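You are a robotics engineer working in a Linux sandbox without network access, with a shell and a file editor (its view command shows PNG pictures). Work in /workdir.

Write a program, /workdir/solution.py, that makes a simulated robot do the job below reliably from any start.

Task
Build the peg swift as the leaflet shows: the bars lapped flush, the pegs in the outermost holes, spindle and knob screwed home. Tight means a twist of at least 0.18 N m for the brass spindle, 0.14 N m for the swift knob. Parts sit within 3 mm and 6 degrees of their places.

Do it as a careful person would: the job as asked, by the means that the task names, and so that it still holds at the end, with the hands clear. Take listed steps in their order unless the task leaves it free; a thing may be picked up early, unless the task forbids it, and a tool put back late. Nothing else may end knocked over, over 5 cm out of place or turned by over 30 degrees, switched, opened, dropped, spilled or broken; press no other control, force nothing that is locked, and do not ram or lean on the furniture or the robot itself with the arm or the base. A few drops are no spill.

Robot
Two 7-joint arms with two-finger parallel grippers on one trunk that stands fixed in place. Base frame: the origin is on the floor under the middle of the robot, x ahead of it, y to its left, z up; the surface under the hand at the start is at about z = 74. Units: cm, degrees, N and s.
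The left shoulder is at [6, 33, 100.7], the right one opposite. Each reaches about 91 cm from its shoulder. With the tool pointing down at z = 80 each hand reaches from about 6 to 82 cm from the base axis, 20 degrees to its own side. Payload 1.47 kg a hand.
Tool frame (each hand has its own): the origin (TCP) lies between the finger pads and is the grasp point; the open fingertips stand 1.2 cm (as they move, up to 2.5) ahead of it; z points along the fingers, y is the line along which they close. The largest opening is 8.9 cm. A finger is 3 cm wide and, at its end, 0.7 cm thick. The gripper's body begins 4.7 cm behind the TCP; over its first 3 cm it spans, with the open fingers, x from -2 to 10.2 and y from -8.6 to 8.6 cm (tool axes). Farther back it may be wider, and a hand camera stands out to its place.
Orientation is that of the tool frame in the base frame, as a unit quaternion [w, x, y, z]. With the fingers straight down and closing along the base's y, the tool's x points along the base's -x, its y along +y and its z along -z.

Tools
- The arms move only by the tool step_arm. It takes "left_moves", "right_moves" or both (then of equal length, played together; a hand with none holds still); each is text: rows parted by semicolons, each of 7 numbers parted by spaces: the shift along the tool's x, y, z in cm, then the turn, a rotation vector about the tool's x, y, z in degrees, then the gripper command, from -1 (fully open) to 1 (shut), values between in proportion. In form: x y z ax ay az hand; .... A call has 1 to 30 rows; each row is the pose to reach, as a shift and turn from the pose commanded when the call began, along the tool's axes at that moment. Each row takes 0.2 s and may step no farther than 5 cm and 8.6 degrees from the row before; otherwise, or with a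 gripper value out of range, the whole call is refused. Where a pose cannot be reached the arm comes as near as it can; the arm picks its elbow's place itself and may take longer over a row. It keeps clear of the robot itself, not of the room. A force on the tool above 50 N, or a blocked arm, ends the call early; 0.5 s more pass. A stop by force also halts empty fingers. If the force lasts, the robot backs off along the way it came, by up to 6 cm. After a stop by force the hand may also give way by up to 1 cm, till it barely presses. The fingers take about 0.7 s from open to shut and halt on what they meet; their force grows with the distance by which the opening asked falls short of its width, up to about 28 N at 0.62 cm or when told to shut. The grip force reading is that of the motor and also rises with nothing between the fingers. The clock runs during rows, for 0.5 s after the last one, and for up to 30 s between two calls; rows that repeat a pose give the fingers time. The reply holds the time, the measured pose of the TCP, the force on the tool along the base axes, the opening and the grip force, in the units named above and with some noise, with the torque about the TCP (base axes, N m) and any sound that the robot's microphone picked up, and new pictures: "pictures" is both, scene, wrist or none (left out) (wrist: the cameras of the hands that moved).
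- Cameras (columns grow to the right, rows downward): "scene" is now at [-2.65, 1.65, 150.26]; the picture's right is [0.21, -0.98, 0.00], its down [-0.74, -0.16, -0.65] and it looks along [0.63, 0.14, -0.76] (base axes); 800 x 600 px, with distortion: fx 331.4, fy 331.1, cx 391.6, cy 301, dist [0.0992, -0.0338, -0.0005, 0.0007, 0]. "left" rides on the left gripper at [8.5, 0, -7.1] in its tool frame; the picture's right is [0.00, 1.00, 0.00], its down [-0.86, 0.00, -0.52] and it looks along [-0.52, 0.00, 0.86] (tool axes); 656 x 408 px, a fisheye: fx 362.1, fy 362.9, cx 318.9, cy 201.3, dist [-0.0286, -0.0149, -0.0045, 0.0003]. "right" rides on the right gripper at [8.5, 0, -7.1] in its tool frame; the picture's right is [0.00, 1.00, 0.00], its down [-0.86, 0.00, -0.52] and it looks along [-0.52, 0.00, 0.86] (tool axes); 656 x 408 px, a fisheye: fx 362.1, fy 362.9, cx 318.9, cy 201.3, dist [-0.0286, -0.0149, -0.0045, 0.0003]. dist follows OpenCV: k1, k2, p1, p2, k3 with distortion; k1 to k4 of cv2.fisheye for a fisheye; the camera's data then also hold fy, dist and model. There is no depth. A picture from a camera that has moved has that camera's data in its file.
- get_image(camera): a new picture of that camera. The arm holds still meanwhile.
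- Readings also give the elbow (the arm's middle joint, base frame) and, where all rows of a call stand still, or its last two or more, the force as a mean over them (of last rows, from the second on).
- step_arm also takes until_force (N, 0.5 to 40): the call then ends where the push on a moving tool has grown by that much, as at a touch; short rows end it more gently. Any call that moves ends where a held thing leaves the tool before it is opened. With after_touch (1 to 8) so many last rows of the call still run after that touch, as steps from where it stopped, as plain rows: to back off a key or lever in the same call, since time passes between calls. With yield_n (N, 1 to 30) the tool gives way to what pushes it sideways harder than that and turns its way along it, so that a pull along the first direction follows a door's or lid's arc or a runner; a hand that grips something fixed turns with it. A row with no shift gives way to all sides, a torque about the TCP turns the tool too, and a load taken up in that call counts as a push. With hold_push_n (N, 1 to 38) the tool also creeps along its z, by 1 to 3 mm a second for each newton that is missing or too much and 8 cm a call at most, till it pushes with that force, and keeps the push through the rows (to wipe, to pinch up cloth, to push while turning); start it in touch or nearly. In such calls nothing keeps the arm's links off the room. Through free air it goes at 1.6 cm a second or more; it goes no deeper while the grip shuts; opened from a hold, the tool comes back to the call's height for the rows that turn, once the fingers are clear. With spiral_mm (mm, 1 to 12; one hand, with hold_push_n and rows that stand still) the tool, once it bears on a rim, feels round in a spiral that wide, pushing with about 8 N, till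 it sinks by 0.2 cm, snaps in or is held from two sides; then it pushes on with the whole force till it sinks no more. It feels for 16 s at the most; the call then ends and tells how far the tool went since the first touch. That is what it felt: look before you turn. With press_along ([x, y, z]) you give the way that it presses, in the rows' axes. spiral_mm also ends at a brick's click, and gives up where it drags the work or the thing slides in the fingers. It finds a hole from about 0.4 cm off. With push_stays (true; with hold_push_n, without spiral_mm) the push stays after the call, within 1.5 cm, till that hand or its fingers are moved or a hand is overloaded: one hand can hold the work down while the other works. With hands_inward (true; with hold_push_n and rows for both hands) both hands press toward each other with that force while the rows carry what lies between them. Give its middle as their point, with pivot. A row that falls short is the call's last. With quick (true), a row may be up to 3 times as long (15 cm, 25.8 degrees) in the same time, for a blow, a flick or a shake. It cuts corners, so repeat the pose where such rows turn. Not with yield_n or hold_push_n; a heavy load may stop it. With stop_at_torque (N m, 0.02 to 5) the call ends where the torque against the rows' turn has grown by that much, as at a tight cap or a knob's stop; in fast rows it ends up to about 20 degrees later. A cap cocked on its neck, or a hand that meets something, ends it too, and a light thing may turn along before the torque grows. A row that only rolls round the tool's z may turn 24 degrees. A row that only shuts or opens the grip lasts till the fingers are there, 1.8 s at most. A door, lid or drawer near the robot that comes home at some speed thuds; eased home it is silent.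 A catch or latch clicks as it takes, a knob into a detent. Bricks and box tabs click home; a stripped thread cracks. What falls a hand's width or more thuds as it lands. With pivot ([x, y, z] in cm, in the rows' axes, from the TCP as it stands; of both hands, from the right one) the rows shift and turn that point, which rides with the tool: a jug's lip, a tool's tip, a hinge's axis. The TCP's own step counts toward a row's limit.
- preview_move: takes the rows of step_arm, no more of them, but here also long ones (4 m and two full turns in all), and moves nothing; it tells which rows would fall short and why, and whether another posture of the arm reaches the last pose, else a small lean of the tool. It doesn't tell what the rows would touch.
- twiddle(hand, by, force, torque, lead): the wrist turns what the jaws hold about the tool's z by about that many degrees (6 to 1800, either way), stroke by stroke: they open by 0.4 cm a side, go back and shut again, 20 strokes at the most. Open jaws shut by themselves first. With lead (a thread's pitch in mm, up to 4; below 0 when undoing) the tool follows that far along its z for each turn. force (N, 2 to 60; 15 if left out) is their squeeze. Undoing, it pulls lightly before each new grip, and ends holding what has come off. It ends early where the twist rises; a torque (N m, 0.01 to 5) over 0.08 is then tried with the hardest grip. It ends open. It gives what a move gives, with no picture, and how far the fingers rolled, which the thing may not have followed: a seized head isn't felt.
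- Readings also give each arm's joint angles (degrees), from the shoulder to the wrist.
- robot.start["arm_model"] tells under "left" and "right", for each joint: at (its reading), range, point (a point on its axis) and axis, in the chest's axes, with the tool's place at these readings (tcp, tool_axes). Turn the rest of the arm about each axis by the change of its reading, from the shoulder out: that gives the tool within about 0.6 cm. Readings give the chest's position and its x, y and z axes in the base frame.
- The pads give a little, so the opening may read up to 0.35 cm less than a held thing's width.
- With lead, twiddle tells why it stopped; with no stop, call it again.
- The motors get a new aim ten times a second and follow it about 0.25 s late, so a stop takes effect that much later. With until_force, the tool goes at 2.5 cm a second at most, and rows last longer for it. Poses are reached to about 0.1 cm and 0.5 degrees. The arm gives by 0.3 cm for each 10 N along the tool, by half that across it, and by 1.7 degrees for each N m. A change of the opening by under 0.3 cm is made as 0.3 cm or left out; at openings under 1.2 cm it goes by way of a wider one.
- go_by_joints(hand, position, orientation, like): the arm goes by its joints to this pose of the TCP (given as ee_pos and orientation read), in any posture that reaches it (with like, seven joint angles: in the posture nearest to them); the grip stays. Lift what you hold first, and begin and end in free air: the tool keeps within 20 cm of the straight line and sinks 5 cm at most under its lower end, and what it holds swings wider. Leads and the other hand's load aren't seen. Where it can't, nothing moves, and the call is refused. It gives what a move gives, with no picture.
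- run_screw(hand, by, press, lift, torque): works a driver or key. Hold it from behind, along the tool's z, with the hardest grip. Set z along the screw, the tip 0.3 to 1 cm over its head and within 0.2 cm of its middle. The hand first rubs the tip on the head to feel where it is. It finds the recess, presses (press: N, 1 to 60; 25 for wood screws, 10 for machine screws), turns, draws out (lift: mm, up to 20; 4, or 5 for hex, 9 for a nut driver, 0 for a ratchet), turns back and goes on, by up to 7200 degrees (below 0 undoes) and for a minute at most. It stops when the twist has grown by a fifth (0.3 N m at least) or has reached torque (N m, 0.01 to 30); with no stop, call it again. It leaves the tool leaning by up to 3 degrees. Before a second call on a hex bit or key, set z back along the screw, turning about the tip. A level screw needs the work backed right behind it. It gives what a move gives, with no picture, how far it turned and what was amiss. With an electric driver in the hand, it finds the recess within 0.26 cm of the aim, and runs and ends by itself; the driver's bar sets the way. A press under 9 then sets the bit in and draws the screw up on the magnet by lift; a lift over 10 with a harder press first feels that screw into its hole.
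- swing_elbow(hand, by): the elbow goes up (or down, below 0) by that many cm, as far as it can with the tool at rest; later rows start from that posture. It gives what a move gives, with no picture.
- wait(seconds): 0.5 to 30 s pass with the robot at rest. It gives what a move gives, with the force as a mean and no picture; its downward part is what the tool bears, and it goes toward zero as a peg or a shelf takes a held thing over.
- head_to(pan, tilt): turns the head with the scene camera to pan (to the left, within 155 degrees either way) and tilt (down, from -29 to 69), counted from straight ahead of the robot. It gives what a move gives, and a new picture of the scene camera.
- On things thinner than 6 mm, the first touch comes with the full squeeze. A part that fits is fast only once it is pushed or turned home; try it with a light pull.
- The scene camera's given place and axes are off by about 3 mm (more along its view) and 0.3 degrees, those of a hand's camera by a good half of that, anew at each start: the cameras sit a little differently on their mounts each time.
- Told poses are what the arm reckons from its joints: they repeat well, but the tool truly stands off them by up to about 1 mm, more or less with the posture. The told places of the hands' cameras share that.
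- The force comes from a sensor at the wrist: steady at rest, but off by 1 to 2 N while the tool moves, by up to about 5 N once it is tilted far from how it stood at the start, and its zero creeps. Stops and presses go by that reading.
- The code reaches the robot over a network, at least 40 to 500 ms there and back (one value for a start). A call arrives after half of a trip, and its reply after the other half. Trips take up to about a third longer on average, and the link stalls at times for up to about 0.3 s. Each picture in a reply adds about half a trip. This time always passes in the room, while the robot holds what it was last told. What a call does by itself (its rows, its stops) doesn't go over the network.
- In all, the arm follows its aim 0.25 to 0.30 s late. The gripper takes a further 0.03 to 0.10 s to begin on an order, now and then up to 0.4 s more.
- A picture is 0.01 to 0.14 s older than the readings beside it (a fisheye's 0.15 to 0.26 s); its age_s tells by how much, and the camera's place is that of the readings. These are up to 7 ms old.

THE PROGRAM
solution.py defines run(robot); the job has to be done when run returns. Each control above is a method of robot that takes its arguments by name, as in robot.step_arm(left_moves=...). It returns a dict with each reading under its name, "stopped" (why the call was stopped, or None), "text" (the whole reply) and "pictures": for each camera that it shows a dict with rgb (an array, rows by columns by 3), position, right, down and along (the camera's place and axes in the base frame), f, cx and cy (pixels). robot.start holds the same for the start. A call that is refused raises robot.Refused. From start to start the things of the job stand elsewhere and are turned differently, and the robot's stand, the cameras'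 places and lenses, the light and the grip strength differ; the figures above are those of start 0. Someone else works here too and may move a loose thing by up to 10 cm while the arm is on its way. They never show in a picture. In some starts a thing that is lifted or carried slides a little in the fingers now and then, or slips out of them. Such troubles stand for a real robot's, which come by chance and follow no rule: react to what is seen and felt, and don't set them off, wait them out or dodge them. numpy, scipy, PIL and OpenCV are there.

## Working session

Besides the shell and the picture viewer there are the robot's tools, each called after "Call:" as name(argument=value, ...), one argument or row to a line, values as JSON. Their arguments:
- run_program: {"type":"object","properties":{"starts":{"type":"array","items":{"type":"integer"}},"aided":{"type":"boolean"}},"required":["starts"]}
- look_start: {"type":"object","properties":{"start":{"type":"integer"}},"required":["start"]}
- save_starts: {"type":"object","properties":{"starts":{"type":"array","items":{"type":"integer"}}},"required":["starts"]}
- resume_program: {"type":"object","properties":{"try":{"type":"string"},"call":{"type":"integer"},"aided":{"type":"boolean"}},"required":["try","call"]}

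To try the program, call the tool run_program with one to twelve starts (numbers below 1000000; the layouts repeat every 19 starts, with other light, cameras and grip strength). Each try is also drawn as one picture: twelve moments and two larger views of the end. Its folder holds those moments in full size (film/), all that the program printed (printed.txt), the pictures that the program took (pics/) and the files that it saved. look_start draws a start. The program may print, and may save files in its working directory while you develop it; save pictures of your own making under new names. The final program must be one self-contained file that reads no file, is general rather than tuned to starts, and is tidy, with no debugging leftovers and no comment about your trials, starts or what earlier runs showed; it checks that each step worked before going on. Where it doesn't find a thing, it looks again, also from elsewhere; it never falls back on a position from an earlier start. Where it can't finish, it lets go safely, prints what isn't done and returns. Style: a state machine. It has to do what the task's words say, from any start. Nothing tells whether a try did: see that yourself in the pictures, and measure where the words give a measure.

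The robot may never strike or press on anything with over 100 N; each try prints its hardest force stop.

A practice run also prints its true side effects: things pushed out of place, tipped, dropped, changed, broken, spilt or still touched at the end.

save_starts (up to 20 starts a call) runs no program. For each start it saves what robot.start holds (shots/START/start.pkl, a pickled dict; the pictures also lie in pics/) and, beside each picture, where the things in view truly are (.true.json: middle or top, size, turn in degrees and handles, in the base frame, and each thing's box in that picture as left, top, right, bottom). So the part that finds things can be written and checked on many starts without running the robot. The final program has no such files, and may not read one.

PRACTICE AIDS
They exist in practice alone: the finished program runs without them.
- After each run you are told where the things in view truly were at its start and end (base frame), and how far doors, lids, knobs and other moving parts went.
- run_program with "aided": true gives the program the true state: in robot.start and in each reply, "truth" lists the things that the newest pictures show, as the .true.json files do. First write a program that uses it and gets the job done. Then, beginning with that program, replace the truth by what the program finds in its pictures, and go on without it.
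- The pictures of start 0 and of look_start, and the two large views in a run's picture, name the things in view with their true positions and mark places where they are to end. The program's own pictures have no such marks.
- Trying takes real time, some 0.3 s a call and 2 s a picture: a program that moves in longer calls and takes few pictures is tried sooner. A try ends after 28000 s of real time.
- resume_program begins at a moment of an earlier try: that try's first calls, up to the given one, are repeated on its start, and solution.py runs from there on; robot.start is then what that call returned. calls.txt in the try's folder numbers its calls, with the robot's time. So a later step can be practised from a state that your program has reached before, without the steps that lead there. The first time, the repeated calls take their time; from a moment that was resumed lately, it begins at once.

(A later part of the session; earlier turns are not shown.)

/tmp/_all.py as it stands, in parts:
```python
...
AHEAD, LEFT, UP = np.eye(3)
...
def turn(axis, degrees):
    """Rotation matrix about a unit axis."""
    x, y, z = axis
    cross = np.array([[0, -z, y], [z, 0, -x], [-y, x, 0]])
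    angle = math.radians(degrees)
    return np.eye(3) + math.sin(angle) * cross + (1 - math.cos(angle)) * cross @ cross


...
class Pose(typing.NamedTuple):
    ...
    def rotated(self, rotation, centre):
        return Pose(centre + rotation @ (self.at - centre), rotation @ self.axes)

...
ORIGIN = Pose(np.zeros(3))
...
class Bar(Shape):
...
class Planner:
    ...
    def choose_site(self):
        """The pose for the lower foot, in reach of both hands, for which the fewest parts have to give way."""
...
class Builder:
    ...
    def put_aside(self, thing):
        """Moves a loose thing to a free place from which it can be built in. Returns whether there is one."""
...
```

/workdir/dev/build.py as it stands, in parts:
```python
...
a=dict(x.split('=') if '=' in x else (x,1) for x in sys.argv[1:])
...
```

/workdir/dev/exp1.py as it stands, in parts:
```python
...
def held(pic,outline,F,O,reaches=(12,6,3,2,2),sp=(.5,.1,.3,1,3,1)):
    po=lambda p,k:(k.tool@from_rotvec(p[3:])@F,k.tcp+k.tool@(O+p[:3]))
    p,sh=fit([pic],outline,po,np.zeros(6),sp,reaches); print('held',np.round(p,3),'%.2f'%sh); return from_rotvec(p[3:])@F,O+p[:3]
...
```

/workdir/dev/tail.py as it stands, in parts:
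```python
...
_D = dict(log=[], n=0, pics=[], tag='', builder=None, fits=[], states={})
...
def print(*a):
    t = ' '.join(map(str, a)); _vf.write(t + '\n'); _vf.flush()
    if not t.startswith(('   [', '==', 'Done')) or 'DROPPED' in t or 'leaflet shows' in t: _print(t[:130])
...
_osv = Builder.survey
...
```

```bash
cd /workdir && sed -n 330,600p dev/src/60_skills.py; cat dev/tail.py; cat dev/build.py
```

```text
            raise Setback(f"the {self.load.thing.name} has slipped out")

    def check_load(self):
        """Takes a picture and finds the load in it. Returns the picture."""
        load = self.load
        self.check_grip()
        picture = load.hand.look()
        load.held = self.sight.in_hand(picture, load.hand.pose, load.thing.shape, load.held)
        load.thing.pose = load.pose
        return picture

    def let_go(self):
        load, self.load = self.load, None
        load.thing.pose = load.pose
        load.hand.release(load.thing.shape.width + 2 * FINGER_GAPS[1])

    def set_down(self, pose):
        """Lowers the load to a resting pose on the table and lets go."""
        load = self.load
        load.hand.servo((pose @ load.held.inverse()).shifted(3 * UP))
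        load.hand.feel(-4 * UP, 0.15)
        if load.pose.at[2] > pose.at[2] + 0.4:
            raise Setback(f"something lies under the {load.thing.name}")
        self.let_go()
        load.thing.pose = pose

    def hand_over(self, meeting, transfer):
        """Holds the load out for the other hand, which carries it on."""
        giver, taker, thing = self.load.hand, transfer.hand, self.load.thing
        tool = meeting @ transfer.grasp.tool
        taker.open_to(transfer.opening)
        self.approach(taker, tool.shifted(math.copysign(30, taker.chain.shoulder[1]) * LEFT + 5 * UP))
        giver.servo(meeting @ self.load.held.inverse())
        taker.move(tool @ Pose(-5 * UP))
        taker.servo(tool)
        taker.open_to(0)
        if not taker.holds(thing.shape):
            taker.release(transfer.opening)
            raise Setback(f"the {taker.name} hand missed the {thing.name}")
        self.load = Load(taker, thing, transfer.grasp.held, [taker.pose] + transfer.route)
        giver.release(transfer.opening)
        giver.move(giver.pose.shifted(math.copysign(25, giver.chain.shoulder[1]) * LEFT))
        self.park(giver)
        self.carry()
        self.check_load()

    def put_aside(self, thing):
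        """Moves a loose thing to a free place from which it can be built in. Returns whether there is one."""
        if self.planner.aside(thing) is None:
            return False
        self.park(*self.hands)
        transfer = self.take(thing, self.planner.aside)
        self.check_load()
        if transfer.sequel:
            self.hand_over(transfer.goal, transfer.sequel)
        self.set_down((transfer.sequel or transfer).goal)
        return True

    def drag_swift(self, thing):
        """Drags the swift off a thing that it hems in, or back to a site that serves. Returns whether it did."""
        motion = self.planner.best_drag(thing) if self.bench.swift else None
        if motion is None:
            return False
        self.park(*self.hands)
        transfer = self.grip(self.bench.top_bars[-1], functools.partial(self.planner.drag, *motion))
        transfer.hand.follow(transfer.route)
        self.bench.move_top_bars(*motion)
        transfer.hand.release(transfer.opening)
        self.sight.locate_swift(transfer.hand.look())
        return True

    def put_back(self):
        """Takes the load back the way it came."""
        load = self.load
        hand = load.hand
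        nearest = np.argmin([np.linalg.norm(pose.at - hand.pose.at) for pose in load.route[1:]]) + 1
        hand.play(between(hand.pose, hand.pose.shifted(max(load.route[nearest].at[2] - hand.pose.at[2], 0) * UP), 1.0))
        hand.follow(load.route[nearest:0:-1])
        hand.servo(load.route[0].shifted(2 * UP))
        hand.feel(-2.5 * UP)
        self.let_go()

    def recover(self):
        """Leaves both hands empty, and clear of the things."""
        load = self.load
        if load:
            load.thing.pose, load.thing.astray = load.pose, True
        if load and load.hand.holds(load.thing.shape):
            try:
                self.put_back()
            except Setback:
                if load.hand.holds(load.thing.shape):
                    load.hand.feel(-20 * UP, 0.4)
                load.thing.pose = load.pose
        self.load = None
        for hand in self.hands:
            if hand.asked_opening == 0:
                hand.open_to(min(hand.opening + 1.2, hand.WIDEST))
        self.park(*self.hands)

    # -- building

    def aim(self, planned, nudge=np.zeros(3)):
        """Looks at the load and the swift, and brings the load just over its place."""
        load = self.load
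        hand, thing = load.hand, load.thing
        self.sight.locate_swift(self.check_load())
        goal = self.planner.nearest_goal(thing, planned.yaw)
        place = goal.shifted((thing.entry - thing.rest) * UP + nudge) @ load.held.inverse()
        hand.move(place.shifted(UP))
        hand.servo(place, load.held.to_parent(thing.shape.box[0, 2] * UP))

    def back_off(self):
        """Lifts the load off the swift, to where the hand looked at both."""
        load = self.load
        lift = self.bench.table_z + load.thing.entry + 1.0 - load.pose.at[2]
        load.hand.move(load.hand.pose.shifted(lift * UP), step=0.5)
        load.hand.move(load.route[-1])

    def shortfall(self):
        """How far the load is above the height at which it should come to rest."""
        return self.load.pose.at[2] - self.bench.table_z - self.load.thing.rest

    def lower_in(self, planned):
        """Lowers the load into its place on the swift, till it rests there."""
        hand = self.load.hand
        for _ in range(4):
            self.aim(planned)
            for radius in (0.15, 0.22, 0.32, None):
                touched = hand.feel(-max(self.shortfall() + 0.6, 0.3) * UP)
                self.check_grip()
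                if touched and abs(self.shortfall()) < 0.3:
                    return
                if radius is None or self.shortfall() < 0:
                    break
                hand.wiggle(radius)
            self.back_off()
        raise Setback(f"the {self.load.thing.name} does not go into its place")

    def count_in(self, thing):
        """From now on the thing belongs to the swift."""
        thing.pose = self.planner.nearest_goal(thing, thing.pose.yaw)
        thing.built, thing.astray = True, False

    def looks_seated(self, hand, thing):
        """Whether a part shows at its height on the swift, from where the hand is or else from other sides."""
        for turned in (-70, 70):
            if self.sight.is_seated(hand.look(), thing):
                return True
            self.approach(hand, self.upright(hand, thing.pose.at, max(thing.points[:, 2].max() - self.bench.table_z + 4, 13), turned))
        return self.sight.is_seated(hand.look(), thing)

    def start_thread(self):
        """Screws the load on for most of a turn and tries it with a light pull."""
        hand = self.load.hand
        hand.roll(min(hand.room_to_roll(1), 270), 4, hold_push_n=6)
        hand.play([hand.pose.shifted(0.15 * UP)] * 2)
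        if not hand.feel(0.6 * UP, 0.05, force=2.0):
            raise Setback(f"the {self.load.thing.name} has not caught its thread")

    @staticmethod
    def nip_up(hand, zero, thread):
        """Turns on in small steps, pressing the swift to the table. Returns the highest twist, as a mean of two."""
        twists, lowest = [0.0], hand.pose.at[2] - 0.4
        for step in range(20):
            hand.roll(2.5, 2.5, still=3, hold_push_n=thread.push)
            twists.append(hand.reading("moment")[2] - zero)
            twist, growing = np.mean(sorted(twists)[-2:]), max(twists) in twists[-3:]
            if (twist > thread.twist + (0.11 if growing else 0.05) or (step > 4 and twist < 0.08)
                    or hand.room_to_roll(1) < -10 or hand.pose.at[2] < lowest):
                break
        return twist

    def stroke(self, hand, zero, thread):
        """Turns what the hand grips as far as the wrist allows. Returns the twist if it rose, else zero."""
        for _ in range(3):
            if hand.room_to_roll(1) > 20:
                stopped = hand.roll(min(hand.room_to_roll(1), 135), 4.5, hold_push_n=5, stop_at_torque=0.1)
                if stopped or hand.reading("moment")[2] - zero > 0.12:
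                    return self.nip_up(hand, zero, thread)
        return 0.0

    def screw_home(self, thing, thread):
        """Screws a part down, stroke by stroke, till it takes more than the needed twist.

        Too hard a push makes the fingers slip and too light a one the swift, so each further try pushes otherwise.
        """
        bench = self.bench
        hand, opening = self.nearest_hand(bench.site.at), thing.shape.width + 1.6
        hand.open_to(opening)
        self.approach(hand, self.upright(hand, bench.site.at, thread.grip_height + 4, 145))
        zero, tries = hand.steady("moment"), 0
        for _ in range(12):
            self.sight.locate_swift(hand.look())
            hand.servo(Pose(at_height(bench.site.at, bench.table_z + thread.grip_height), tool_axes(hand.pose.yaw)), tolerance=0.08)
            hand.open_to(0)
            if not hand.holds(thing.shape):
                thing.built, thing.astray = False, True
                raise Setback(f"the fingers missed the {thing.name}")
            twist = self.stroke(hand, zero, thread._replace(push=thread.push + (0, 0, -3, 3)[tries % 4]))
            hand.release(opening)
            if twist > thread.twist + max(0.05 - 0.01 * tries, 0.02):
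                break
            tries += twist > 0.1
            hand.roll(-hand.room_to_roll(-1), 20)
        else:
            raise Setback(f"the {thing.name} does not get tight")
        thing.pose = Pose(at_height(thing.pose.at, bench.table_z + thing.seat), thing.pose.axes)
        if not self.looks_seated(hand, thing):
            raise Setback(f"the {thing.name} is tight but not home")

    def astride(self, end, height):
        """The left hand's pose over the arm that points to a bearing."""
        return Pose(at_height(self.bench.site.at + 11.0 * heading(end), self.bench.table_z + height), tool_axes(end))

    def look_at_rotor(self):
        self.approach(self.left, self.astride(PEGGING_BEARING + 180, 20.0))
        picture = self.left.look()
        self.sight.locate_swift(picture)
        return picture

    def spin(self, degrees, near):
        """Turns the arms clockwise; the left hand ends holding the one that then points near a bearing."""
        hand = self.left
        end = near + degrees + wrap(self.bench.lower_arm.pose.yaw - near - degrees, 90)
        hand.open_to(LOWER_ARM.width + 1.4)
        self.approach(hand, self.astride(end, 14.0))
        self.sight.locate_swift(hand.look())
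        start = end + wrap(self.bench.lower_arm.pose.yaw - end, 90)
        hand.servo(self.astride(start, 12.0))
        if hand.feel(-3.0 * UP, 0.4, force=5.0):
            raise Setback("the fingers met the swift's arm")
        hand.follow([self.astride(start + share * (end - degrees - start), 9.0)
                     for share in np.linspace(0, 1, 2 + int(abs(degrees) / 3))])
        hand.servo(self.astride(end - degrees, 9.0))
        hand.open_to(0)
        self.bench.turn_rotor(end - degrees - start)
        if not hand.holds(LOWER_ARM):
            raise Setback("the fingers missed the swift's arm")

    def release_rotor(self):
        self.left.release(LOWER_ARM.width + 1.4)

    def lift_both(self, left_by, right_by):
        moves = [hand.rows([hand.pose.shifted(by * UP)] * 4, hand.pose) for hand, by in zip(self.hands, (left_by, right_by))]
        self.rig.call("step_arm", **moves[0], **moves[1])

    def push_peg(self):
        """Pushes the peg down while the left hand keeps the arm level. Returns whether it went home."""
        left, right = self.hands
        level, zero = left.pose.at[2], right.steady("contact_force")
        lowered = give = force = 0.0
        for _ in range(20):
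            self.lift_both(-give, -0.3 if force < 2 else -0.15)
            self.check_grip()
            lowered, give = lowered + give, left.pose.at[2] - level
            force, gap = right.reading("mean force")[2] - zero, self.shortfall() + 1.4 * give
            if force > (4 if gap > 1.0 else 17 if gap > 0.15 else 10) or gap < -0.7:
                break
        self.lift_both(lowered, 0.03 * force)
        return gap < 0.5

    def plug_in(self, planned):
        """Sets the peg in its hole; if it lands on the rim, the next tries aim a little to each side."""
        for tries in range(8):
            self.aim(planned, 0.1 * heading(60 * tries) * (tries > 1))
            if self.push_peg():
                return
            self.back_off()
        raise Setback(f"the {self.load.thing.name} does not go into its hole")


# ---- development only
import pickle as _pk, base64 as _b64, zlib as _zl, traceback as _tb, time as _tm, sys as _sys
np.set_printoptions(precision=2, suppress=True, linewidth=170)
_D = dict(log=[], n=0, pics=[], tag='', builder=None, fits=[], states={})
_vf = open('verbose.txt', 'w'); _print = print
def print(*a):
    t = ' '.join(map(str, a)); _vf.write(t + '\n'); _vf.flush()
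    if not t.startswith(('   [', '==', 'Done')) or 'DROPPED' in t or 'leaflet shows' in t: _print(t[:130])
_oc = Rig.call
def _call(self, control, **kw):
    try: o = _oc(self, control, **kw)
    except Setback as e:
        _D['log'].append((control, kw, {'refused': str(e)})); raise
    _D['n'] += 1
    _D['log'].append((control, kw, {k: v for k, v in o.items() if k != 'pictures'}))
    _D['last'] = o.get('pictures')
    if o.get('clock', 0) > _LIMIT: raise KeyboardInterrupt
    if o.get('sound'): print('   [%d] SOUND' % _D['n'], o['sound'])
    if o.get('stopped') and 'changed by as much' not in o['stopped'] and 'torque grew' not in o['stopped']: print('   [%d] STOP' % _D['n'], o['stopped'][:150])
    return o
Rig.call = _call
def _state(b):
    return dict(table_z=b.bench.table_z, edges=b.bench.table_edges, site=b.bench.planned_site and tuple(b.bench.planned_site),
                things=[(t.pose and tuple(t.pose), t.built) for t in b.bench.things], more=[(t.last_pose and tuple(t.last_pose), t.astray) for t in b.bench.things], rack_yaw=b.bench.rack_yaw, offset=b.sight.scene_offset.copy(),
                mounts=[h.mount for h in b.hands], asked=[h.asked_opening for h in b.hands],
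                load=b.load and (b.bench.things.index(b.load.thing), tuple(b.load.held)))
def _keep(name, pic, hand=None):
    P = dict(_D['last'][name]); P['rgb'] = cv2.imencode('.jpg', np.asarray(P['rgb'])[..., ::-1], [cv2.IMWRITE_JPEG_QUALITY, 96, cv2.IMWRITE_JPEG_SAMPLING_FACTOR, cv2.IMWRITE_JPEG_SAMPLING_FACTOR_444])[1].tobytes()
    pic.number = _D['n']
    _D['pics'].append(dict(n=_D['n'], name=name, data=P, who=_sys._getframe(2).f_code.co_name, tag=_D['tag'], state=_state(_D['builder']),
                           tool=hand and tuple(hand.pose), opening=hand and hand.opening, mount=hand and hand.mount))
_ol = Hand.look
def _look(self):
    p = _ol(self); _keep(self.name, p, self); return p
Hand.look = _look
_os = Sight.scene
def _scene(self, *a):
    p = _os(self, *a); _keep('scene', p); return p
Sight.scene = _scene
def _note(pics, outline, pose, who, extra=''):
    sh = fit(pics, outline, lambda v: pose.shifted(v), (1e-3,) * 3, (2,))[1]
    for pic in pics:
        uv = pic.project(placed(outline, pose, pic.camera.at)[:, 0])
        _D['fits'].append(dict(n=pic.number, who=who, uv=uv.astype(np.float32), ok=pic.shows(uv), share=sh, pose=tuple(pose)))
    print('   [%d] fit %s share %.2f' % (pic.number, who, sh), '->', pose.at, '%.1f' % pose.yaw, extra)
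_olf = level_fit
def level_fit(pictures, outline, pose, *a):
    r = _olf(pictures, outline, pose, *a); f = _sys._getframe(1)
    while f.f_code.co_name == 'find_near': f = f.f_back
    if f.f_code.co_name != 'locate_stack': _note(pictures, outline, r[0], f.f_code.co_name)
    return r
_olb = Sight.locate_stack
def _lb(self, picture, bars):
    r = _olb(self, picture, bars); _note([self.uncovered(picture, bars, bars[-1].points[:, 2].max() + .3)], stacked(bars), r, 'bars'); return r
Sight.locate_stack = _lb
_oih = Sight.in_hand
def _ih(picture, tool, shape, held):
    r = _oih(picture, tool, shape, held); _note([picture], shape.outline, tool @ r, 'in_hand', 'moved %s %s' % (r.at - held.at, rotvec(r.axes @ held.axes.T))); return r
Sight.in_hand = staticmethod(_ih)
_off = free_fit
def free_fit(pictures, outline, frame, *a):
    r = _off(pictures, outline, frame, *a)
    if _sys._getframe(1).f_code.co_name != 'refit': _note(pictures, outline, frame @ r[0], 'STRAY', 'up %s' % (frame @ r[0]).axes[2])
    return r
_ocarry = Builder.carry
def _carry(self):
    load = self.load; rng = _D['rng']; key = load.thing.name.split()[-1]
    if _D['drops'] < _DROPS and _D.setdefault('dropped', []).count(load.thing.name) < 1 and rng.random() < _ODDS.get(key, 0):
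        _D['drops'] += 1; _D['dropped'].append(load.thing.name); k = min(len(load.route), rng.integers(3, len(load.route) + 4))
        load.hand.move(load.hand.pose.shifted(2.5 * UP), step=0.6); poses = load.route[2:k]
        if poses[:-3]: load.hand.follow(poses[:-3])
        poses = between(load.hand.pose, poses[-3:][0]) + poses[-3:][1:] + poses[-1:] * 3
        name = load.hand.name + '_moves'; rows = load.hand.rows(poses, load.hand.pose)[name].split(';')
        rows[-4:] = [r.rsplit(' ', 1)[0] + ' %.3f' % (1 - 2 * (load.hand.opening + .35) / 8.9) for r in rows[-4:]]
        self.rig.call('step_arm', **{name: ';'.join(rows)}); load.hand.open_to(0)
        print('   [%d] DROPPED %s at %s row %d of %d' % (_D['n'], load.thing.name, load.pose.at, k, len(load.route)))
        self.check_grip(); raise Setback('not dropped')
    _ocarry(self)
Builder.carry = _carry
def _wrap(cls, name, show):
    o = getattr(cls, name)
    def f(self, *a, **k):
        r = o(self, *a, **k); t = show(self, r, *a)
        if t: print('   [%d] %s %s' % (_D['n'], name, t))
        return r
    setattr(cls, name, f)
_wrap(Hand, 'feel', lambda s, r, *a: '%s %s tcp %s' % (s.name, r, s.pose.at) + (' load z %.2f' % (_D['builder'].load.pose.at[2] - _D['builder'].bench.table_z) if _D['builder'].load else ''))
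_wrap(Builder, 'grip', lambda s, r, *a: '%s %s at %s yaw %.0f z %s open %.2f held %s goal %s' % (a[0].name, r.hand.name, a[0].pose.at, r.hand.pose.yaw, r.hand.pose.axes[:, 2], r.hand.opening, r.grasp.held.at, r.goal and (r.goal.at, r.goal.axes[2])))
_wrap(Planner, 'best_drag', lambda s, r, *a: r and str(r))
_wrap(Builder, 'stroke', lambda s, r, *a: r and 'TWIST %.3f push %d grip %.1f' % (r, a[2].push, a[0].reading('grasp_force')))
_wrap(Builder, 'touch_table', lambda s, r: '%.2f' % s.bench.table_z)
_wrap(Builder, 'lift_both', lambda s, r, *a: 'by %.2f %.2f L z %.2f %s R %s short %.2f' % (*a, s.left.pose.at[2], s.left.reading('mean force'), s.right.reading('mean force'), s.shortfall()))
_wrap(Sight, 'is_seated', lambda s, r, *a: '%s %s rise %.2f' % (a[1].name, r, _D['fits'][-1]['pose'][0][2] - a[1].pose.at[2]))
_wrap(Hand, 'roll', lambda s, r, *a: a[0] > 0 and '%.0f M %.2f j7 %.0f z %.2f' % (a[0], s.reading('moment')[2], s.joints[6], s.pose.at[2] - _D['builder'].bench.table_z))
_wrap(Hand, 'wiggle', lambda s, r, *a: '%.2f short %.2f F %s' % (a[0], _D['builder'].shortfall(), s.reading('contact_force')))
_wrap(Builder, 'survey', lambda s, r: 't %.0f cpu %.0f missing %s' % (s.rig.readings['clock'], _tm.process_time(), [t.name for t in s.bench.missing()]))
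_osv = Builder.survey
def _survey(self):
    self.park(*self.hands)
    if _sys._getframe(1).f_code.co_name == 'advance':
        st = _sys._getframe(1).f_locals['state']; _D['tag'] = st.name
        _D['states'][_D['n']] = (st.name, _state(self)); print('== %s at call %d' % (st.name, _D['n']))
        if st.name == _STOP: raise KeyboardInterrupt
    _osv(self)
Builder.survey = _survey
def run(robot):
    m = Machine(robot); b = _D['builder'] = m.builder; first = State.CALIBRATE
    if _RESUME:
        _, _D['n'], name, s = min(_pk.loads(_zl.decompress(_b64.b64decode(_RESUME))), key=lambda e: abs(e[0] - robot.start['clock'])); first = State[name]
        b.bench.table_z, b.bench.table_edges, b.sight.scene_offset = s['table_z'], s['edges'], s['offset']
        b.bench.planned_site = s['site'] and Pose(*s['site'])
        for t, (p, built) in zip(b.bench.things, s['things']): t.pose, t.built = p and Pose(*p), built
        for t, (p, a) in zip(b.bench.things, s.get('more', ())): t.last_pose, t.astray = p and Pose(*p), a
        b.bench.rack_yaw = s.get('rack_yaw', b.bench.rack.pose and b.bench.rack.pose.yaw)
        for h, mo, a in zip(b.hands, s['mounts'], s['asked']): h.mount, h.asked_opening = mo, a
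    _D['drops'] = 0; _D['rng'] = np.random.default_rng(int(abs(robot.start['left_ee_pos'][0] * 100 + robot.start['right_ee_pos'][2] * 1e4)) + _SEED)
    n0 = _D['n']; Machine.MOST_SETBACKS = _SETBACKS
    try: m.run(first)
    except KeyboardInterrupt: print('stopped on purpose')
    except Exception: _tb.print_exc(file=_sys.stdout)
    finally:
        _pk.dump((n0, _D['log']), open('log.pkl', 'wb')); _pk.dump({k: _D[k] for k in ('pics', 'fits', 'states')}, open('dev.pkl', 'wb'))
    robot.head_to(pan=8, tilt=48)
"""build.py [final] | [stop=STATE] [resume=RUNDIR:CALL]"""
import glob,sys,pickle,base64,zlib
a=dict(x.split('=') if '=' in x else (x,1) for x in sys.argv[1:])
s=''.join(open(f).read() for f in sorted(glob.glob('/workdir/dev/src/*.py')))
if 'final' not in a:
    r=None
    if 'resume' in a:
        L=[]
        for e in a['resume'].split(','):
            d,n=e.split(':'); st=pickle.load(open('/workdir/runs/'+d+'/dev.pkl','rb'))['states'][int(n)]
            n0,lg=pickle.load(open('/workdir/runs/'+d+'/log.pkl','rb')); L.append((lg[int(n)-n0-1][2]['clock'],int(n),*st)); print(L[-1][:3])
        r=base64.b64encode(zlib.compress(pickle.dumps(L))).decode()
    s+=open('/workdir/dev/tail.py').read()+'_RESUME=%r\n_STOP=%r\n_LIMIT=%s\n_SETBACKS=%s\n'%(r,a.get('stop'),a.get('limit',2200),a.get('setbacks',3))
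if 'final' not in a: s+='_DROPS=%s\n_ODDS=dict(%s)\n_SEED=%s\n'%(a.get('drops',0),a.get('odds','').replace(':','='),a.get('seed',0))
compile(s,'solution.py','exec'); open('/workdir/solution.py','w').write(s); print(len(s.splitlines()),'lines')
```

```bash
cd /workdir && cat dev/src/35_survey.py | sed -n 1,310p
```

```text
# ---------------------------------------------------------------- surveying the table

class TopView:
    """A picture laid flat on a level plane, as tints against the colour of the table top."""

    CELL = 0.25
    CORNER = np.array([28.0, -90.0])
    GRID = np.moveaxis(np.indices((360, 760)), 0, -1) * CELL + CORNER
    MIDDLE = (np.abs(GRID - (65, 5)) < (18, 55)).all(-1)

    def __init__(self, picture, z):
        self.picture, self.z = picture, z
        pixels = picture.project(np.dstack([self.GRID, np.full(self.GRID.shape[:2], z)]))
        self.open = picture.shows(pixels).astype(np.float32)
        tints = self.tints_at(pixels)
        self.table_tint = np.median(tints[(self.open > 0) & self.MIDDLE], 0)
        tints -= self.table_tint
        self.bare = self.open * (np.abs(tints) < (0.55, 0.08, 0.1)).all(-1)
        shading = cv2.blur(tints * self.bare[..., None], (81, 81)) / (cv2.blur(self.bare, (81, 81))[..., None] + 1e-3)
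        self.tints = tints - shading

    def tints_at(self, pixels):
        red, green, blue = np.moveaxis(np.log(self.picture.sample(pixels) + 8), -1, 0)
        return np.stack([(red + green + blue) / 3, red - green, green - blue], -1)

    @staticmethod
    def likeness(tints, tint, spread):
        return np.exp(-0.5 * (((tints - tint) / spread) ** 4).sum(-1)).astype(np.float32)

    def like(self, tint, spread=(0.35, 0.12, 0.17)):
        """How much each cell looks like a tint, from 0 to 1; a closed cell might."""
        return np.where(self.open > 0, self.likeness(self.tints, tint, spread), np.float32(0.2))

    def on_level(self, place, z):
        """Where the line of sight through a place of this view meets another level."""
        eye = self.picture.camera.at
        return eye + (at_height(place, self.z) - eye) * (z - eye[2]) / (self.z - eye[2])

    def cover(self, points):
        """Closes the cells that a convex solid hides or takes up."""
        eye = self.picture.camera.at
        points = points[points[:, 2] < eye[2] - 3]
        flat = eye + (points - eye) * (self.z - eye[2]) / (points[:, 2:] - eye[2])
        hull = cv2.convexHull(((flat[:, :2] - self.CORNER) / self.CELL).round().astype(np.int32)[:, ::-1].copy())
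        cv2.fillConvexPoly(self.open, hull, 0)
        cv2.polylines(self.open, [hull], True, 0, 3)

    def table_top(self):
        """The places of all bare table top that hangs together with the middle of the view."""
        solid = cv2.morphologyEx(self.bare.astype(np.uint8), cv2.MORPH_OPEN, np.ones((9, 9), np.uint8))
        patches = cv2.connectedComponents(solid)[1]
        return self.GRID[np.isin(patches, patches[self.MIDDLE & (solid > 0)])]

    def match(self, likeness, inside, size, yaws, allowed):
        """The score, place and yaw at which a footprint best covers alike cells with unlike cells round it.

        inside(x, y) is the depth within the footprint, below zero outside; allowed marks where it may lie.
        """
        rows, columns = (np.flatnonzero(allowed.any(axis)) for axis in (1, 0))
        half = round(size / self.CELL)
        window = tuple(slice(max(cells[0] - half, 0), cells[-1] + half + 1) for cells in (rows, columns))
        offsets = (np.moveaxis(np.indices((2 * half + 1,) * 2), 0, -1) - half) * self.CELL
        best = (-1.0, None, None)
        for yaw in yaws:
            depth = inside(*np.moveaxis(offsets @ turn(UP, yaw)[:2, :2], -1, 0))
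            core, ring = np.clip(depth / self.CELL + 0.5, 0, 1), (depth < -0.5) & (depth > -1.7)
            kernel = (core / core.sum() - 0.6 * ring / ring.sum()).astype(np.float32)
            scores = cv2.filter2D(likeness[window], -1, kernel, borderType=cv2.BORDER_CONSTANT) * allowed[window]
            cell = np.unravel_index(scores.argmax(), scores.shape)
            if scores[cell] > best[0]:
                best = (float(scores[cell]), self.GRID[window][cell], float(yaw))
        return best

    def near(self, point, distance):
        return np.linalg.norm(self.GRID - point[:2], axis=-1) < distance

    def notch_score(self, bar, pose):
        """How plainly the steps of an upward notch show across a bar's top."""
        xs = np.arange(-9, 9.01, 0.2)
        points = pose.to_parent(lattice(xs, np.linspace(-0.4, 0.4, 7) * bar.width, (bar.top,)))
        light = self.tints_at(self.picture.project(points))[:, 0].reshape(len(xs), -1)
        steps = np.abs(light[4:] - light[:-4])[:, (0, 1, -2, -1)].mean(1)
        return steps[np.abs(xs[2:-2]) < 3.2].mean() - np.median(steps)

    def pin_score(self, pose):
        """How plainly the end of the steel pin shows if the spindle lies at this pose."""
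        pin = pose.to_parent(lattice((0,), (-1, 0, 1), np.arange(3.9, 5.3, 0.25)))
        left, middle, right = self.tints_at(self.picture.project(pin)).sum(1).reshape(3, -1)
        return (middle - np.maximum(left, right)).clip(0, 0.4).mean()

    def peg_score(self, seat):
        """How much the picture looks like a peg standing on a seat, from 0 to 1."""
        shafts = seat + lattice((-0.5, 0, 0.5), np.linspace(-0.7, 0.7, 5), np.linspace(4, 8.5, 10)).reshape(-1, 10, 3)
        tints = self.tints_at(self.picture.project(shafts)) - self.table_tint
        return self.likeness(tints, Peg.tint, (0.45, 0.12, 0.12)).mean(1).max()


def oblong(length, width):
    return lambda x, y: np.minimum(length / 2 - np.abs(x), width / 2 - np.abs(y))


def crossed(length, width):
    return lambda x, y: np.maximum(oblong(length, width)(x, y), oblong(length, width)(y, x))


def disc(radius):
    return lambda x, y: radius - np.hypot(x, y)


class Bench:
    """What is known about the table and the things on it."""

    LEAST_SCORE = 0.3

    def __init__(self, table_z):
        self.table_z = table_z
        self.table_edges = None
        self.planned_site = None
        self.rack_yaw = None
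        self.lower_foot = Thing("lower foot", LOWER_FOOT, 1.0, 0.0, 0.0)
        self.upper_foot = Thing("upper foot", UPPER_FOOT, 2.5, 0.0, 0.0)
        self.spindle = Thing("spindle", Spindle(), 5.75, 4.0, 3.65)
        self.washer = Thing("washer", Washer(), 9.6, 5.17, 5.17)
        self.lower_arm = Thing("lower arm", LOWER_ARM, 9.6, 6.2, 6.2)
        self.upper_arm = Thing("upper arm", UPPER_ARM, 9.6, 6.2, 6.2)
        self.knob = Thing("knob", Knob(), 9.7, 8.9, 8.27)
        self.pegs = [Thing(f"{nth} peg", Peg(), 9.9, 7.98, 7.98) for nth in ("first", "second", "third", "fourth")]
        self.rack = Thing("peg block", Rack())
        self.leaflet = Thing("leaflet", Leaflet())
        self.feet, self.arms = [self.lower_foot, self.upper_foot], [self.lower_arm, self.upper_arm]
        self.parts = [*self.feet, self.spindle, self.washer, *self.arms, self.knob]
        self.things = [*self.parts, *self.pegs, self.rack, self.leaflet]

    @property
    def site(self):
        """The pose of the swift's lower foot, planned or real."""
        return self.lower_foot.pose if self.lower_foot.built else self.planned_site

    @property
    def swift(self):
        return [thing for thing in self.things if thing.built]

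    @property
    def top_bars(self):
        return [arm for arm in self.arms if arm.built] or [foot for foot in self.feet if foot.built]

    def known(self, *left_out):
        return [thing for thing in self.things if thing.pose is not None and thing not in left_out]

    def missing(self):
        return [thing for thing in self.things if thing.pose is None]

    def obstacles(self, *left_out):
        return np.concatenate([thing.points for thing in self.known(*left_out)])

    def depth_on_table(self, points):
        """How far points lie inside the table's edge."""
        return -(points[..., :2] @ self.table_edges[:, :2].T + self.table_edges[:, 2]).max(-1)

    def resting(self, shape, place, yaw):
        return Pose.level(at_height(place, self.table_z), yaw) @ shape.resting

    def bears(self, thing, pose):
        """Whether a thing in a pose would touch the table or another thing."""
        points = pose.to_parent(thing.shape.skin)
        return points[:, 2].min() < self.table_z + 0.8 or spatial.KDTree(self.obstacles(thing)).query(points)[0].min() < 1.2

    def settle(self, thing):
        """Levels the pose of a stray that is nearly level; a part that rests on the bare table is no longer astray."""
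        origin = (thing.pose @ thing.shape.resting.inverse()).at
        for floor in (origin[2], self.table_z):
            level = Pose.level(at_height(origin, floor), thing.pose.yaw) @ thing.shape.resting
            if np.abs(level.to_parent(thing.shape.skin) - thing.points).max() < 0.5:
                thing.pose, thing.astray = level, floor != self.table_z or thing in self.pegs

    def shift_all(self, shift):
        for thing in self.known():
            thing.pose = thing.pose.shifted(shift)

    def move_swift(self, shift, degrees):
        centre = self.site.at
        for thing in self.swift:
            thing.pose = thing.pose.turned(degrees, centre).shifted(at_height(shift, 0))

    def turn_rotor(self, degrees):
        for thing in self.arms + self.pegs:
            if thing.built:
                thing.pose = thing.pose.turned(degrees, self.site.at)

    def move_top_bars(self, shift, degrees):
        """The rest of the swift goes along with its topmost bars, but the feet do not turn with the arms."""
        self.move_swift(shift, 0 if self.lower_arm.built else degrees)
        self.turn_rotor(degrees)

    @contextlib.contextmanager
    def supposing(self):
        """Within this, poses may be changed for the sake of planning."""
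        poses = [thing.pose for thing in self.things]
        try:
            yield
        finally:
            for thing, pose in zip(self.things, poses):
                thing.pose = pose

    def free_holes(self):
        """The bearings of the outermost holes that have no peg yet."""
        taken = [bearing(peg.pose.at - self.site.at) for peg in self.pegs if peg.built]
        return [end for end in self.lower_arm.pose.yaw + np.arange(0, 360, 90)
                if all(abs(wrap(end - other)) > 45 for other in taken)]

    def hole(self, end):
        return at_height(self.site.at + PEG_RADIUS * heading(end), self.lower_arm.pose.at[2] + LOWER_ARM.top)

    def survey(self, picture):
        """Finds the loose things anew in a picture of the whole table; what is known of strays is kept."""
        view = TopView(picture, self.table_z + 1.0)
        if self.table_edges is None:
            self.table_edges = spatial.ConvexHull(view.table_top()).equations
        for thing in self.known(*self.swift):
            if not thing.astray:
                thing.last_pose, thing.pose = thing.pose, None
        if self.swift:
            self.follow_swift(view)
        self.find_missing(view)

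    def follow_swift(self, view):
        """Notices if the begun swift has been pushed elsewhere."""
        old = self.site
        footprint = (crossed if self.upper_foot.built else oblong)(28.4, 4.6)
        score, place, yaw = view.match(view.like(FOOT_TINT), footprint, 17, old.yaw + np.arange(-42, 43, 2),
                                       view.near(old.at, 14))
        if score > self.LEAST_SCORE and (flat_distance(old.at[:2], place) > 2 or abs(yaw - old.yaw) > 6):
            self.move_swift(place - old.at[:2], yaw - old.yaw)

    def find_missing(self, view):
        """Looks for the things whose place is not known, the large ones first."""
        for thing in self.known():
            view.cover(thing.points)
        on_table = self.depth_on_table(view.GRID) > 1.0
        for things, finder in (([self.leaflet], self.find_leaflet), ([self.rack], self.find_rack),
                               (self.pegs, self.find_pegs), (self.arms, self.find_bars), (self.feet, self.find_bars),
                               ([self.washer], self.find_disc), ([self.spindle], self.find_spindle),
                               ([self.knob], self.find_disc)):
            missing = [thing for thing in things if thing.pose is None]
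            if missing:
                finder(view, missing, on_table)
            for thing in missing:
                if thing.pose is not None:
                    view.cover(thing.points)

    def find_leaflet(self, view, things, allowed):
        paper = view.like(Leaflet.tint, (0.3, 0.08, 0.1))
        score, place, yaw = view.match(paper, lambda x, y: np.where(x < 2, np.minimum(x + 1, 21 - np.abs(y)), -9), 24,
                                       np.arange(-45, 46, 1.5), allowed)
        if score > 0.5:
            things[0].pose = self.resting(things[0].shape, place, yaw)

    def find_rack(self, view, _things, allowed):
        wood = np.maximum(view.like(Rack.tint, (0.4, 0.14, 0.14)), 0.5 * view.like(Peg.tint, (0.3, 0.1, 0.1)))
        score, place, yaw = view.match(wood, oblong(17.6, 12.6), 13, np.arange(0, 180, 2), allowed)
        if score > self.LEAST_SCORE:
            poses = [self.resting(self.rack.shape, place, yaw + flip) for flip in (0, 180)]
            if self.rack_yaw is None:
                self.rack_yaw = max(poses, key=lambda pose: sum(map(view.peg_score, pose.to_parent(Rack.seats)))).yaw
            self.rack.pose = min(poses, key=lambda pose: abs(wrap(pose.yaw - self.rack_yaw)))

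    def find_pegs(self, view, pegs, allowed):
        for peg in sorted(pegs, key=lambda peg: peg.astray):
            if peg.astray:
                score, place, yaw = view.match(view.like(Peg.tint, (0.45, 0.14, 0.14)), oblong(10.4, 2), 8, range(0, 180, 6), allowed)
                peg.pose = self.resting(peg.shape, place, yaw) if score > self.LEAST_SCORE else None
            elif self.rack.pose:
                peg.pose = Pose(self.rack.pose.to_parent(Rack.seats[self.pegs.index(peg)]))
            if peg.pose:
                view.cover(peg.points)

    def find_bars(self, view, bars, allowed):
        shape, found = bars[0].shape, []
        footprint, size = oblong(shape.length + 0.3, shape.width + 0.6), shape.length / 2 + 3
        for _ in bars:
            wood = view.like(shape.tint)
            score, place, yaw = view.match(wood, footprint, size, np.arange(0, 180, 3), allowed)
            if score > self.LEAST_SCORE:
                _, place, yaw = view.match(wood, footprint, size, yaw + np.arange(-2, 2.1, 0.5), view.near(place, 2))
                found.append(self.resting(shape, place, yaw))
                view.cover(found[-1].to_parent(shape.skin))
        if len(found) == len(bars):
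            for bar, pose in zip(bars, sorted(found, key=lambda pose: -view.notch_score(shape, pose))):
                bar.pose = pose

    def find_disc(self, view, things, allowed):
        shape = things[0].shape
        score, place, _ = view.match(view.like(shape.tint, (0.45, 0.1, 0.12)), disc(shape.width / 2), 4, (0,), allowed)
        if score > self.LEAST_SCORE:
            things[0].pose = self.resting(shape, view.on_level(place, self.table_z + shape.box[1, 2] / 2), 0)

    def find_spindle(self, view, things, allowed):
        shape = things[0].shape
        score, place, _ = view.match(view.like(shape.tint, (0.9, 0.16, 0.4)), disc(1.6), 4, (0,), allowed)
        if score > self.LEAST_SCORE:
            place = view.on_level(place, self.table_z + shape.resting.at[2])
            last = things[0].last_pose
            if last and not things[0].astray and flat_distance(last.at, place) < 1.2:
                things[0].pose = last
            else:
                things[0].pose = max((self.resting(shape, place, yaw) for yaw in range(0, 360, 4)), key=view.pin_score)
```

```bash
cd /workdir && python - <<'E'
s=open('dev/tail.py').read()
s=s.replace("""        if st.name == _STOP: raise KeyboardInterrupt
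    _osv(self)
""","""        if st.name == _STOP: raise KeyboardInterrupt
        m = _sys._getframe(1).f_locals['self']; thing = m.parts.get(st)
        if _UPSET and thing and isinstance(thing.shape, Bar) and st.name not in _D.setdefault('upset', []) and st.name.endswith(_UPSET):
            _D['upset'].append(st.name); _osv(self); mode = ('edge', 'back')[_D['rng'].integers(2)]; orel = Bar.releases
            if not self.bench.swift: self.bench.planned_site = self.planner.choose_site()
            if mode == 'edge': Bar.releases = lambda s, pose, held: [pose @ ORIGIN.rotated(turn(AHEAD, -90 * round(held.axes[2, 1])), round(held.axes[2, 1]) * s.width / 2 * LEFT)]
            thing.pose, thing.astray = thing.pose @ thing.shape.on_back, True
            try: print('   [%d] DROPPED upset %s %s %s' % (_D['n'], thing.name, mode, self.put_aside(thing)))
            finally: Bar.releases = orel
    _osv(self)
""")
open('dev/tail.py','w').write(s)
s=open('dev/build.py').read()
s=s.replace("compile(s,","if 'final' not in a: s+='_UPSET=%r\\n'%(tuple(a['upset'].split(',')) if 'upset' in a else None,)\ncompile(s,")
open('dev/build.py','w').write(s)
E
python dev/build.py upset=FOOT,ARM stop=KNOB limit=4000 setbacks=4; timeout 560 python dev/t_plan.py 2>&1 | tail -25
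```

```text
2509 lines
0 ok site [59.5  8. ] 15 shifts ['washer', 'upper arm', 'spindle'] 4s max 2
1 ok site [55.   6.5] -165 shifts ['lower arm', 'upper arm', 'knob', 'lower foot'] 4s max 1
2 ok site [56.5  2. ] -180 shifts ['upper arm', 'knob'] 2s max 1
3 ok site [55.  2.] 45 shifts ['lower arm', 'upper arm', 'spindle'] 5s max 1
4 ok site [58.   3.5] 45 shifts ['upper arm', 'knob', 'upper foot', 'spindle'] 5s max 1
5 ok site [61.  -2.5] 30 shifts ['upper arm'] 2s max 1
6 ok site [61.   0.5] 45 shifts ['spindle', 'lower arm', 'upper arm', 'upper foot', 'knob', 'spindle', 'knob'] 7s max 1
7 ok site [53.5  8. ] -135 shifts ['upper foot', 'lower arm', 'upper arm'] 4s max 1
8 ok site [55.  -2.5] 45 shifts ['upper arm'] 2s max 1
9 ok site [55. 14.] -180 shifts ['upper arm', 'knob', 'spindle'] 4s max 1
10 ok site [56.5 12.5] -180 shifts ['upper arm', 'knob'] 2s max 1
11 ok site [58.  2.] -135 shifts ['lower arm', 'upper arm'] 3s max 1
12 ok site [52. -7.] 45 shifts ['spindle', 'knob', 'spindle'] 5s max 2
13 ok site [58.   0.5] 15 shifts ['upper arm', 'spindle', 'knob'] 4s max 2
14 ok site [59.5  0.5] 15 shifts ['upper arm', 'knob', 'spindle'] 4s max 2
15 ok site [58.  8.] 0 shifts ['upper arm', 'spindle', 'knob'] 4s max 1
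16 ok site [55.   3.5] -165 shifts ['spindle', 'upper arm', 'knob'] 4s max 1
17 ok site [58.   0.5] 0 shifts ['upper arm', 'knob', 'spindle', 'washer'] 5s max 2
18 ok site [61. -1.] 30 shifts ['upper arm', 'knob', 'spindle'] 4s max 1
```

Call:
run_program(
  starts=[50,51,52,53],
)

```text
start 50: the program ran to its end; ended at 1829 s after 769 calls; force stops 0; side effects: none; picture: runs/038_start50/film.png
truly, at the start (base frame, cm): 
truly, at the end (base frame, cm): lower swift foot middle [52.4, -6.9, 75.1], turned -135.0 degrees; swift cross foot middle [52.4, -6.9, 75.1], turned -44.0 degrees; swift arm middle [52.4, -7.0, 81.1], turned -110.0 degrees; swift arm middle [52.5, -7.0, 81.1], turned 160.0 degrees; swift peg middle [68.5, -25.4, 80.0], turned -93.0 degrees; swift peg middle [75.5, -25.7, 80.0], turned -93.0 degrees; swift peg middle [68.2, -31.4, 80.0], turned -93.0 degrees; swift peg middle [75.2, -31.7, 80.0], turned -93.0 degrees; brass spindle middle [52.4, -6.9, 78.8], turned 167.0 degrees; swift knob middle [64.1, 18.0, 75.1], turned -146.0 degrees
While laying down the lower foot: the left hand can't reach [ 53.  37. 107.].
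   [170] DROPPED upset upper foot edge True
While lapping the upper foot over it: something lies under the upper foot.
   [479] DROPPED upset lower arm back True
   [621] DROPPED upset upper arm back True
stopped on purpose

start 51: the program ran to its end; ended at 1395 s after 542 calls; force stops 0; side effects: none; picture: runs/038_start51/film.png
truly, at the start (base frame, cm): 
truly, at the end (base frame, cm): 
While laying down the lower foot: the left hand can't reach [ 50.  34. 107.].
   [198] DROPPED upset upper foot back True
   [457] DROPPED upset lower arm edge True
While putting on the lower arm: there is no way to take the lower arm.
While putting on the lower arm: there is no way to take the lower arm.
While putting on the lower arm: there is no way to take the lower arm.
While putting on the lower arm: there is no way to take the lower arm.
Not done: putting on the lower arm; lapping the upper arm over it; starting the knob on its thread; screwing the knob home; settin

start 52: the program ran to its end; ended at 1514 s after 660 calls; force stops 0; side effects: none; picture: runs/038_start52/film.png
truly, at the start (base frame, cm): 
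truly, at the end (base frame, cm): lower swift foot middle [58.4, 0.4, 75.1], turned -166.0 degrees; swift cross foot middle [58.3, 0.5, 75.1], turned -76.0 degrees; swift arm middle [58.4, 0.5, 81.1], turned -20.0 degrees; swift arm middle [58.4, 0.5, 81.1], turned 70.0 degrees; swift peg middle [49.7, -27.4, 80.0], turned -102.0 degrees; swift peg middle [56.6, -28.8, 80.0], turned -102.0 degrees; swift peg middle [48.5, -33.3, 80.0], turned -102.0 degrees; swift peg middle [55.4, -34.7, 80.0], turned -102.0 degrees; brass spindle middle [58.4, 0.4, 78.8], turned 167.0 degrees; swift knob middle [54.0, 27.8, 75.1], turned -66.0 degrees; peg block middle [53.1, -28.6, 75.2], turned -102.0 degrees
While laying down the lower foot: the left hand can't reach [ 53.  37. 107.].
While laying down the lower foot: the upper arm has slipped out.
While lapping the upper foot over it: the upper foot has slipped out.
   [401] DROPPED upset lower arm edge True
   [525] DROPPED upset upper arm back True
stopped on purpose

start 53: the program ran to its end; ended at 1804 s after 791 calls; force stops 0; side effects: none; picture: runs/038_start53/film.png
truly, at the start (base frame, cm): 
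truly, at the end (base frame, cm): lower swift foot middle [53.7, 4.7, 75.1], turned 61.0 degrees; swift cross foot middle [53.7, 4.7, 75.1], turned -29.0 degrees; nylon spacer middle [53.7, 4.7, 79.7], turned 173.0 degrees; swift arm middle [53.7, 4.7, 81.1], turned -110.0 degrees; swift arm middle [53.7, 4.7, 81.1], turned -20.0 degrees; swift peg middle [51.0, -19.3, 80.0], turned -87.0 degrees; swift peg middle [58.0, -18.9, 80.0], turned -87.0 degrees; swift peg middle [51.3, -25.3, 80.0], turned -87.0 degrees; swift peg middle [58.3, -24.9, 80.0], turned -87.0 degrees; brass spindle middle [53.7, 4.7, 78.8], turned -162.0 degrees; swift knob middle [74.8, -18.6, 75.1], turned -14.0 degrees
   [41] DROPPED upset lower foot edge True
   [226] DROPPED upset upper foot edge True
While lapping the upper foot over it: the fingers met something at the upper foot.
While standing the spindle in the feet: there is no way to take the spindle.
   [517] DROPPED upset lower arm back True
   [660] DROPPED upset upper arm edge True
stopped on purpose
```

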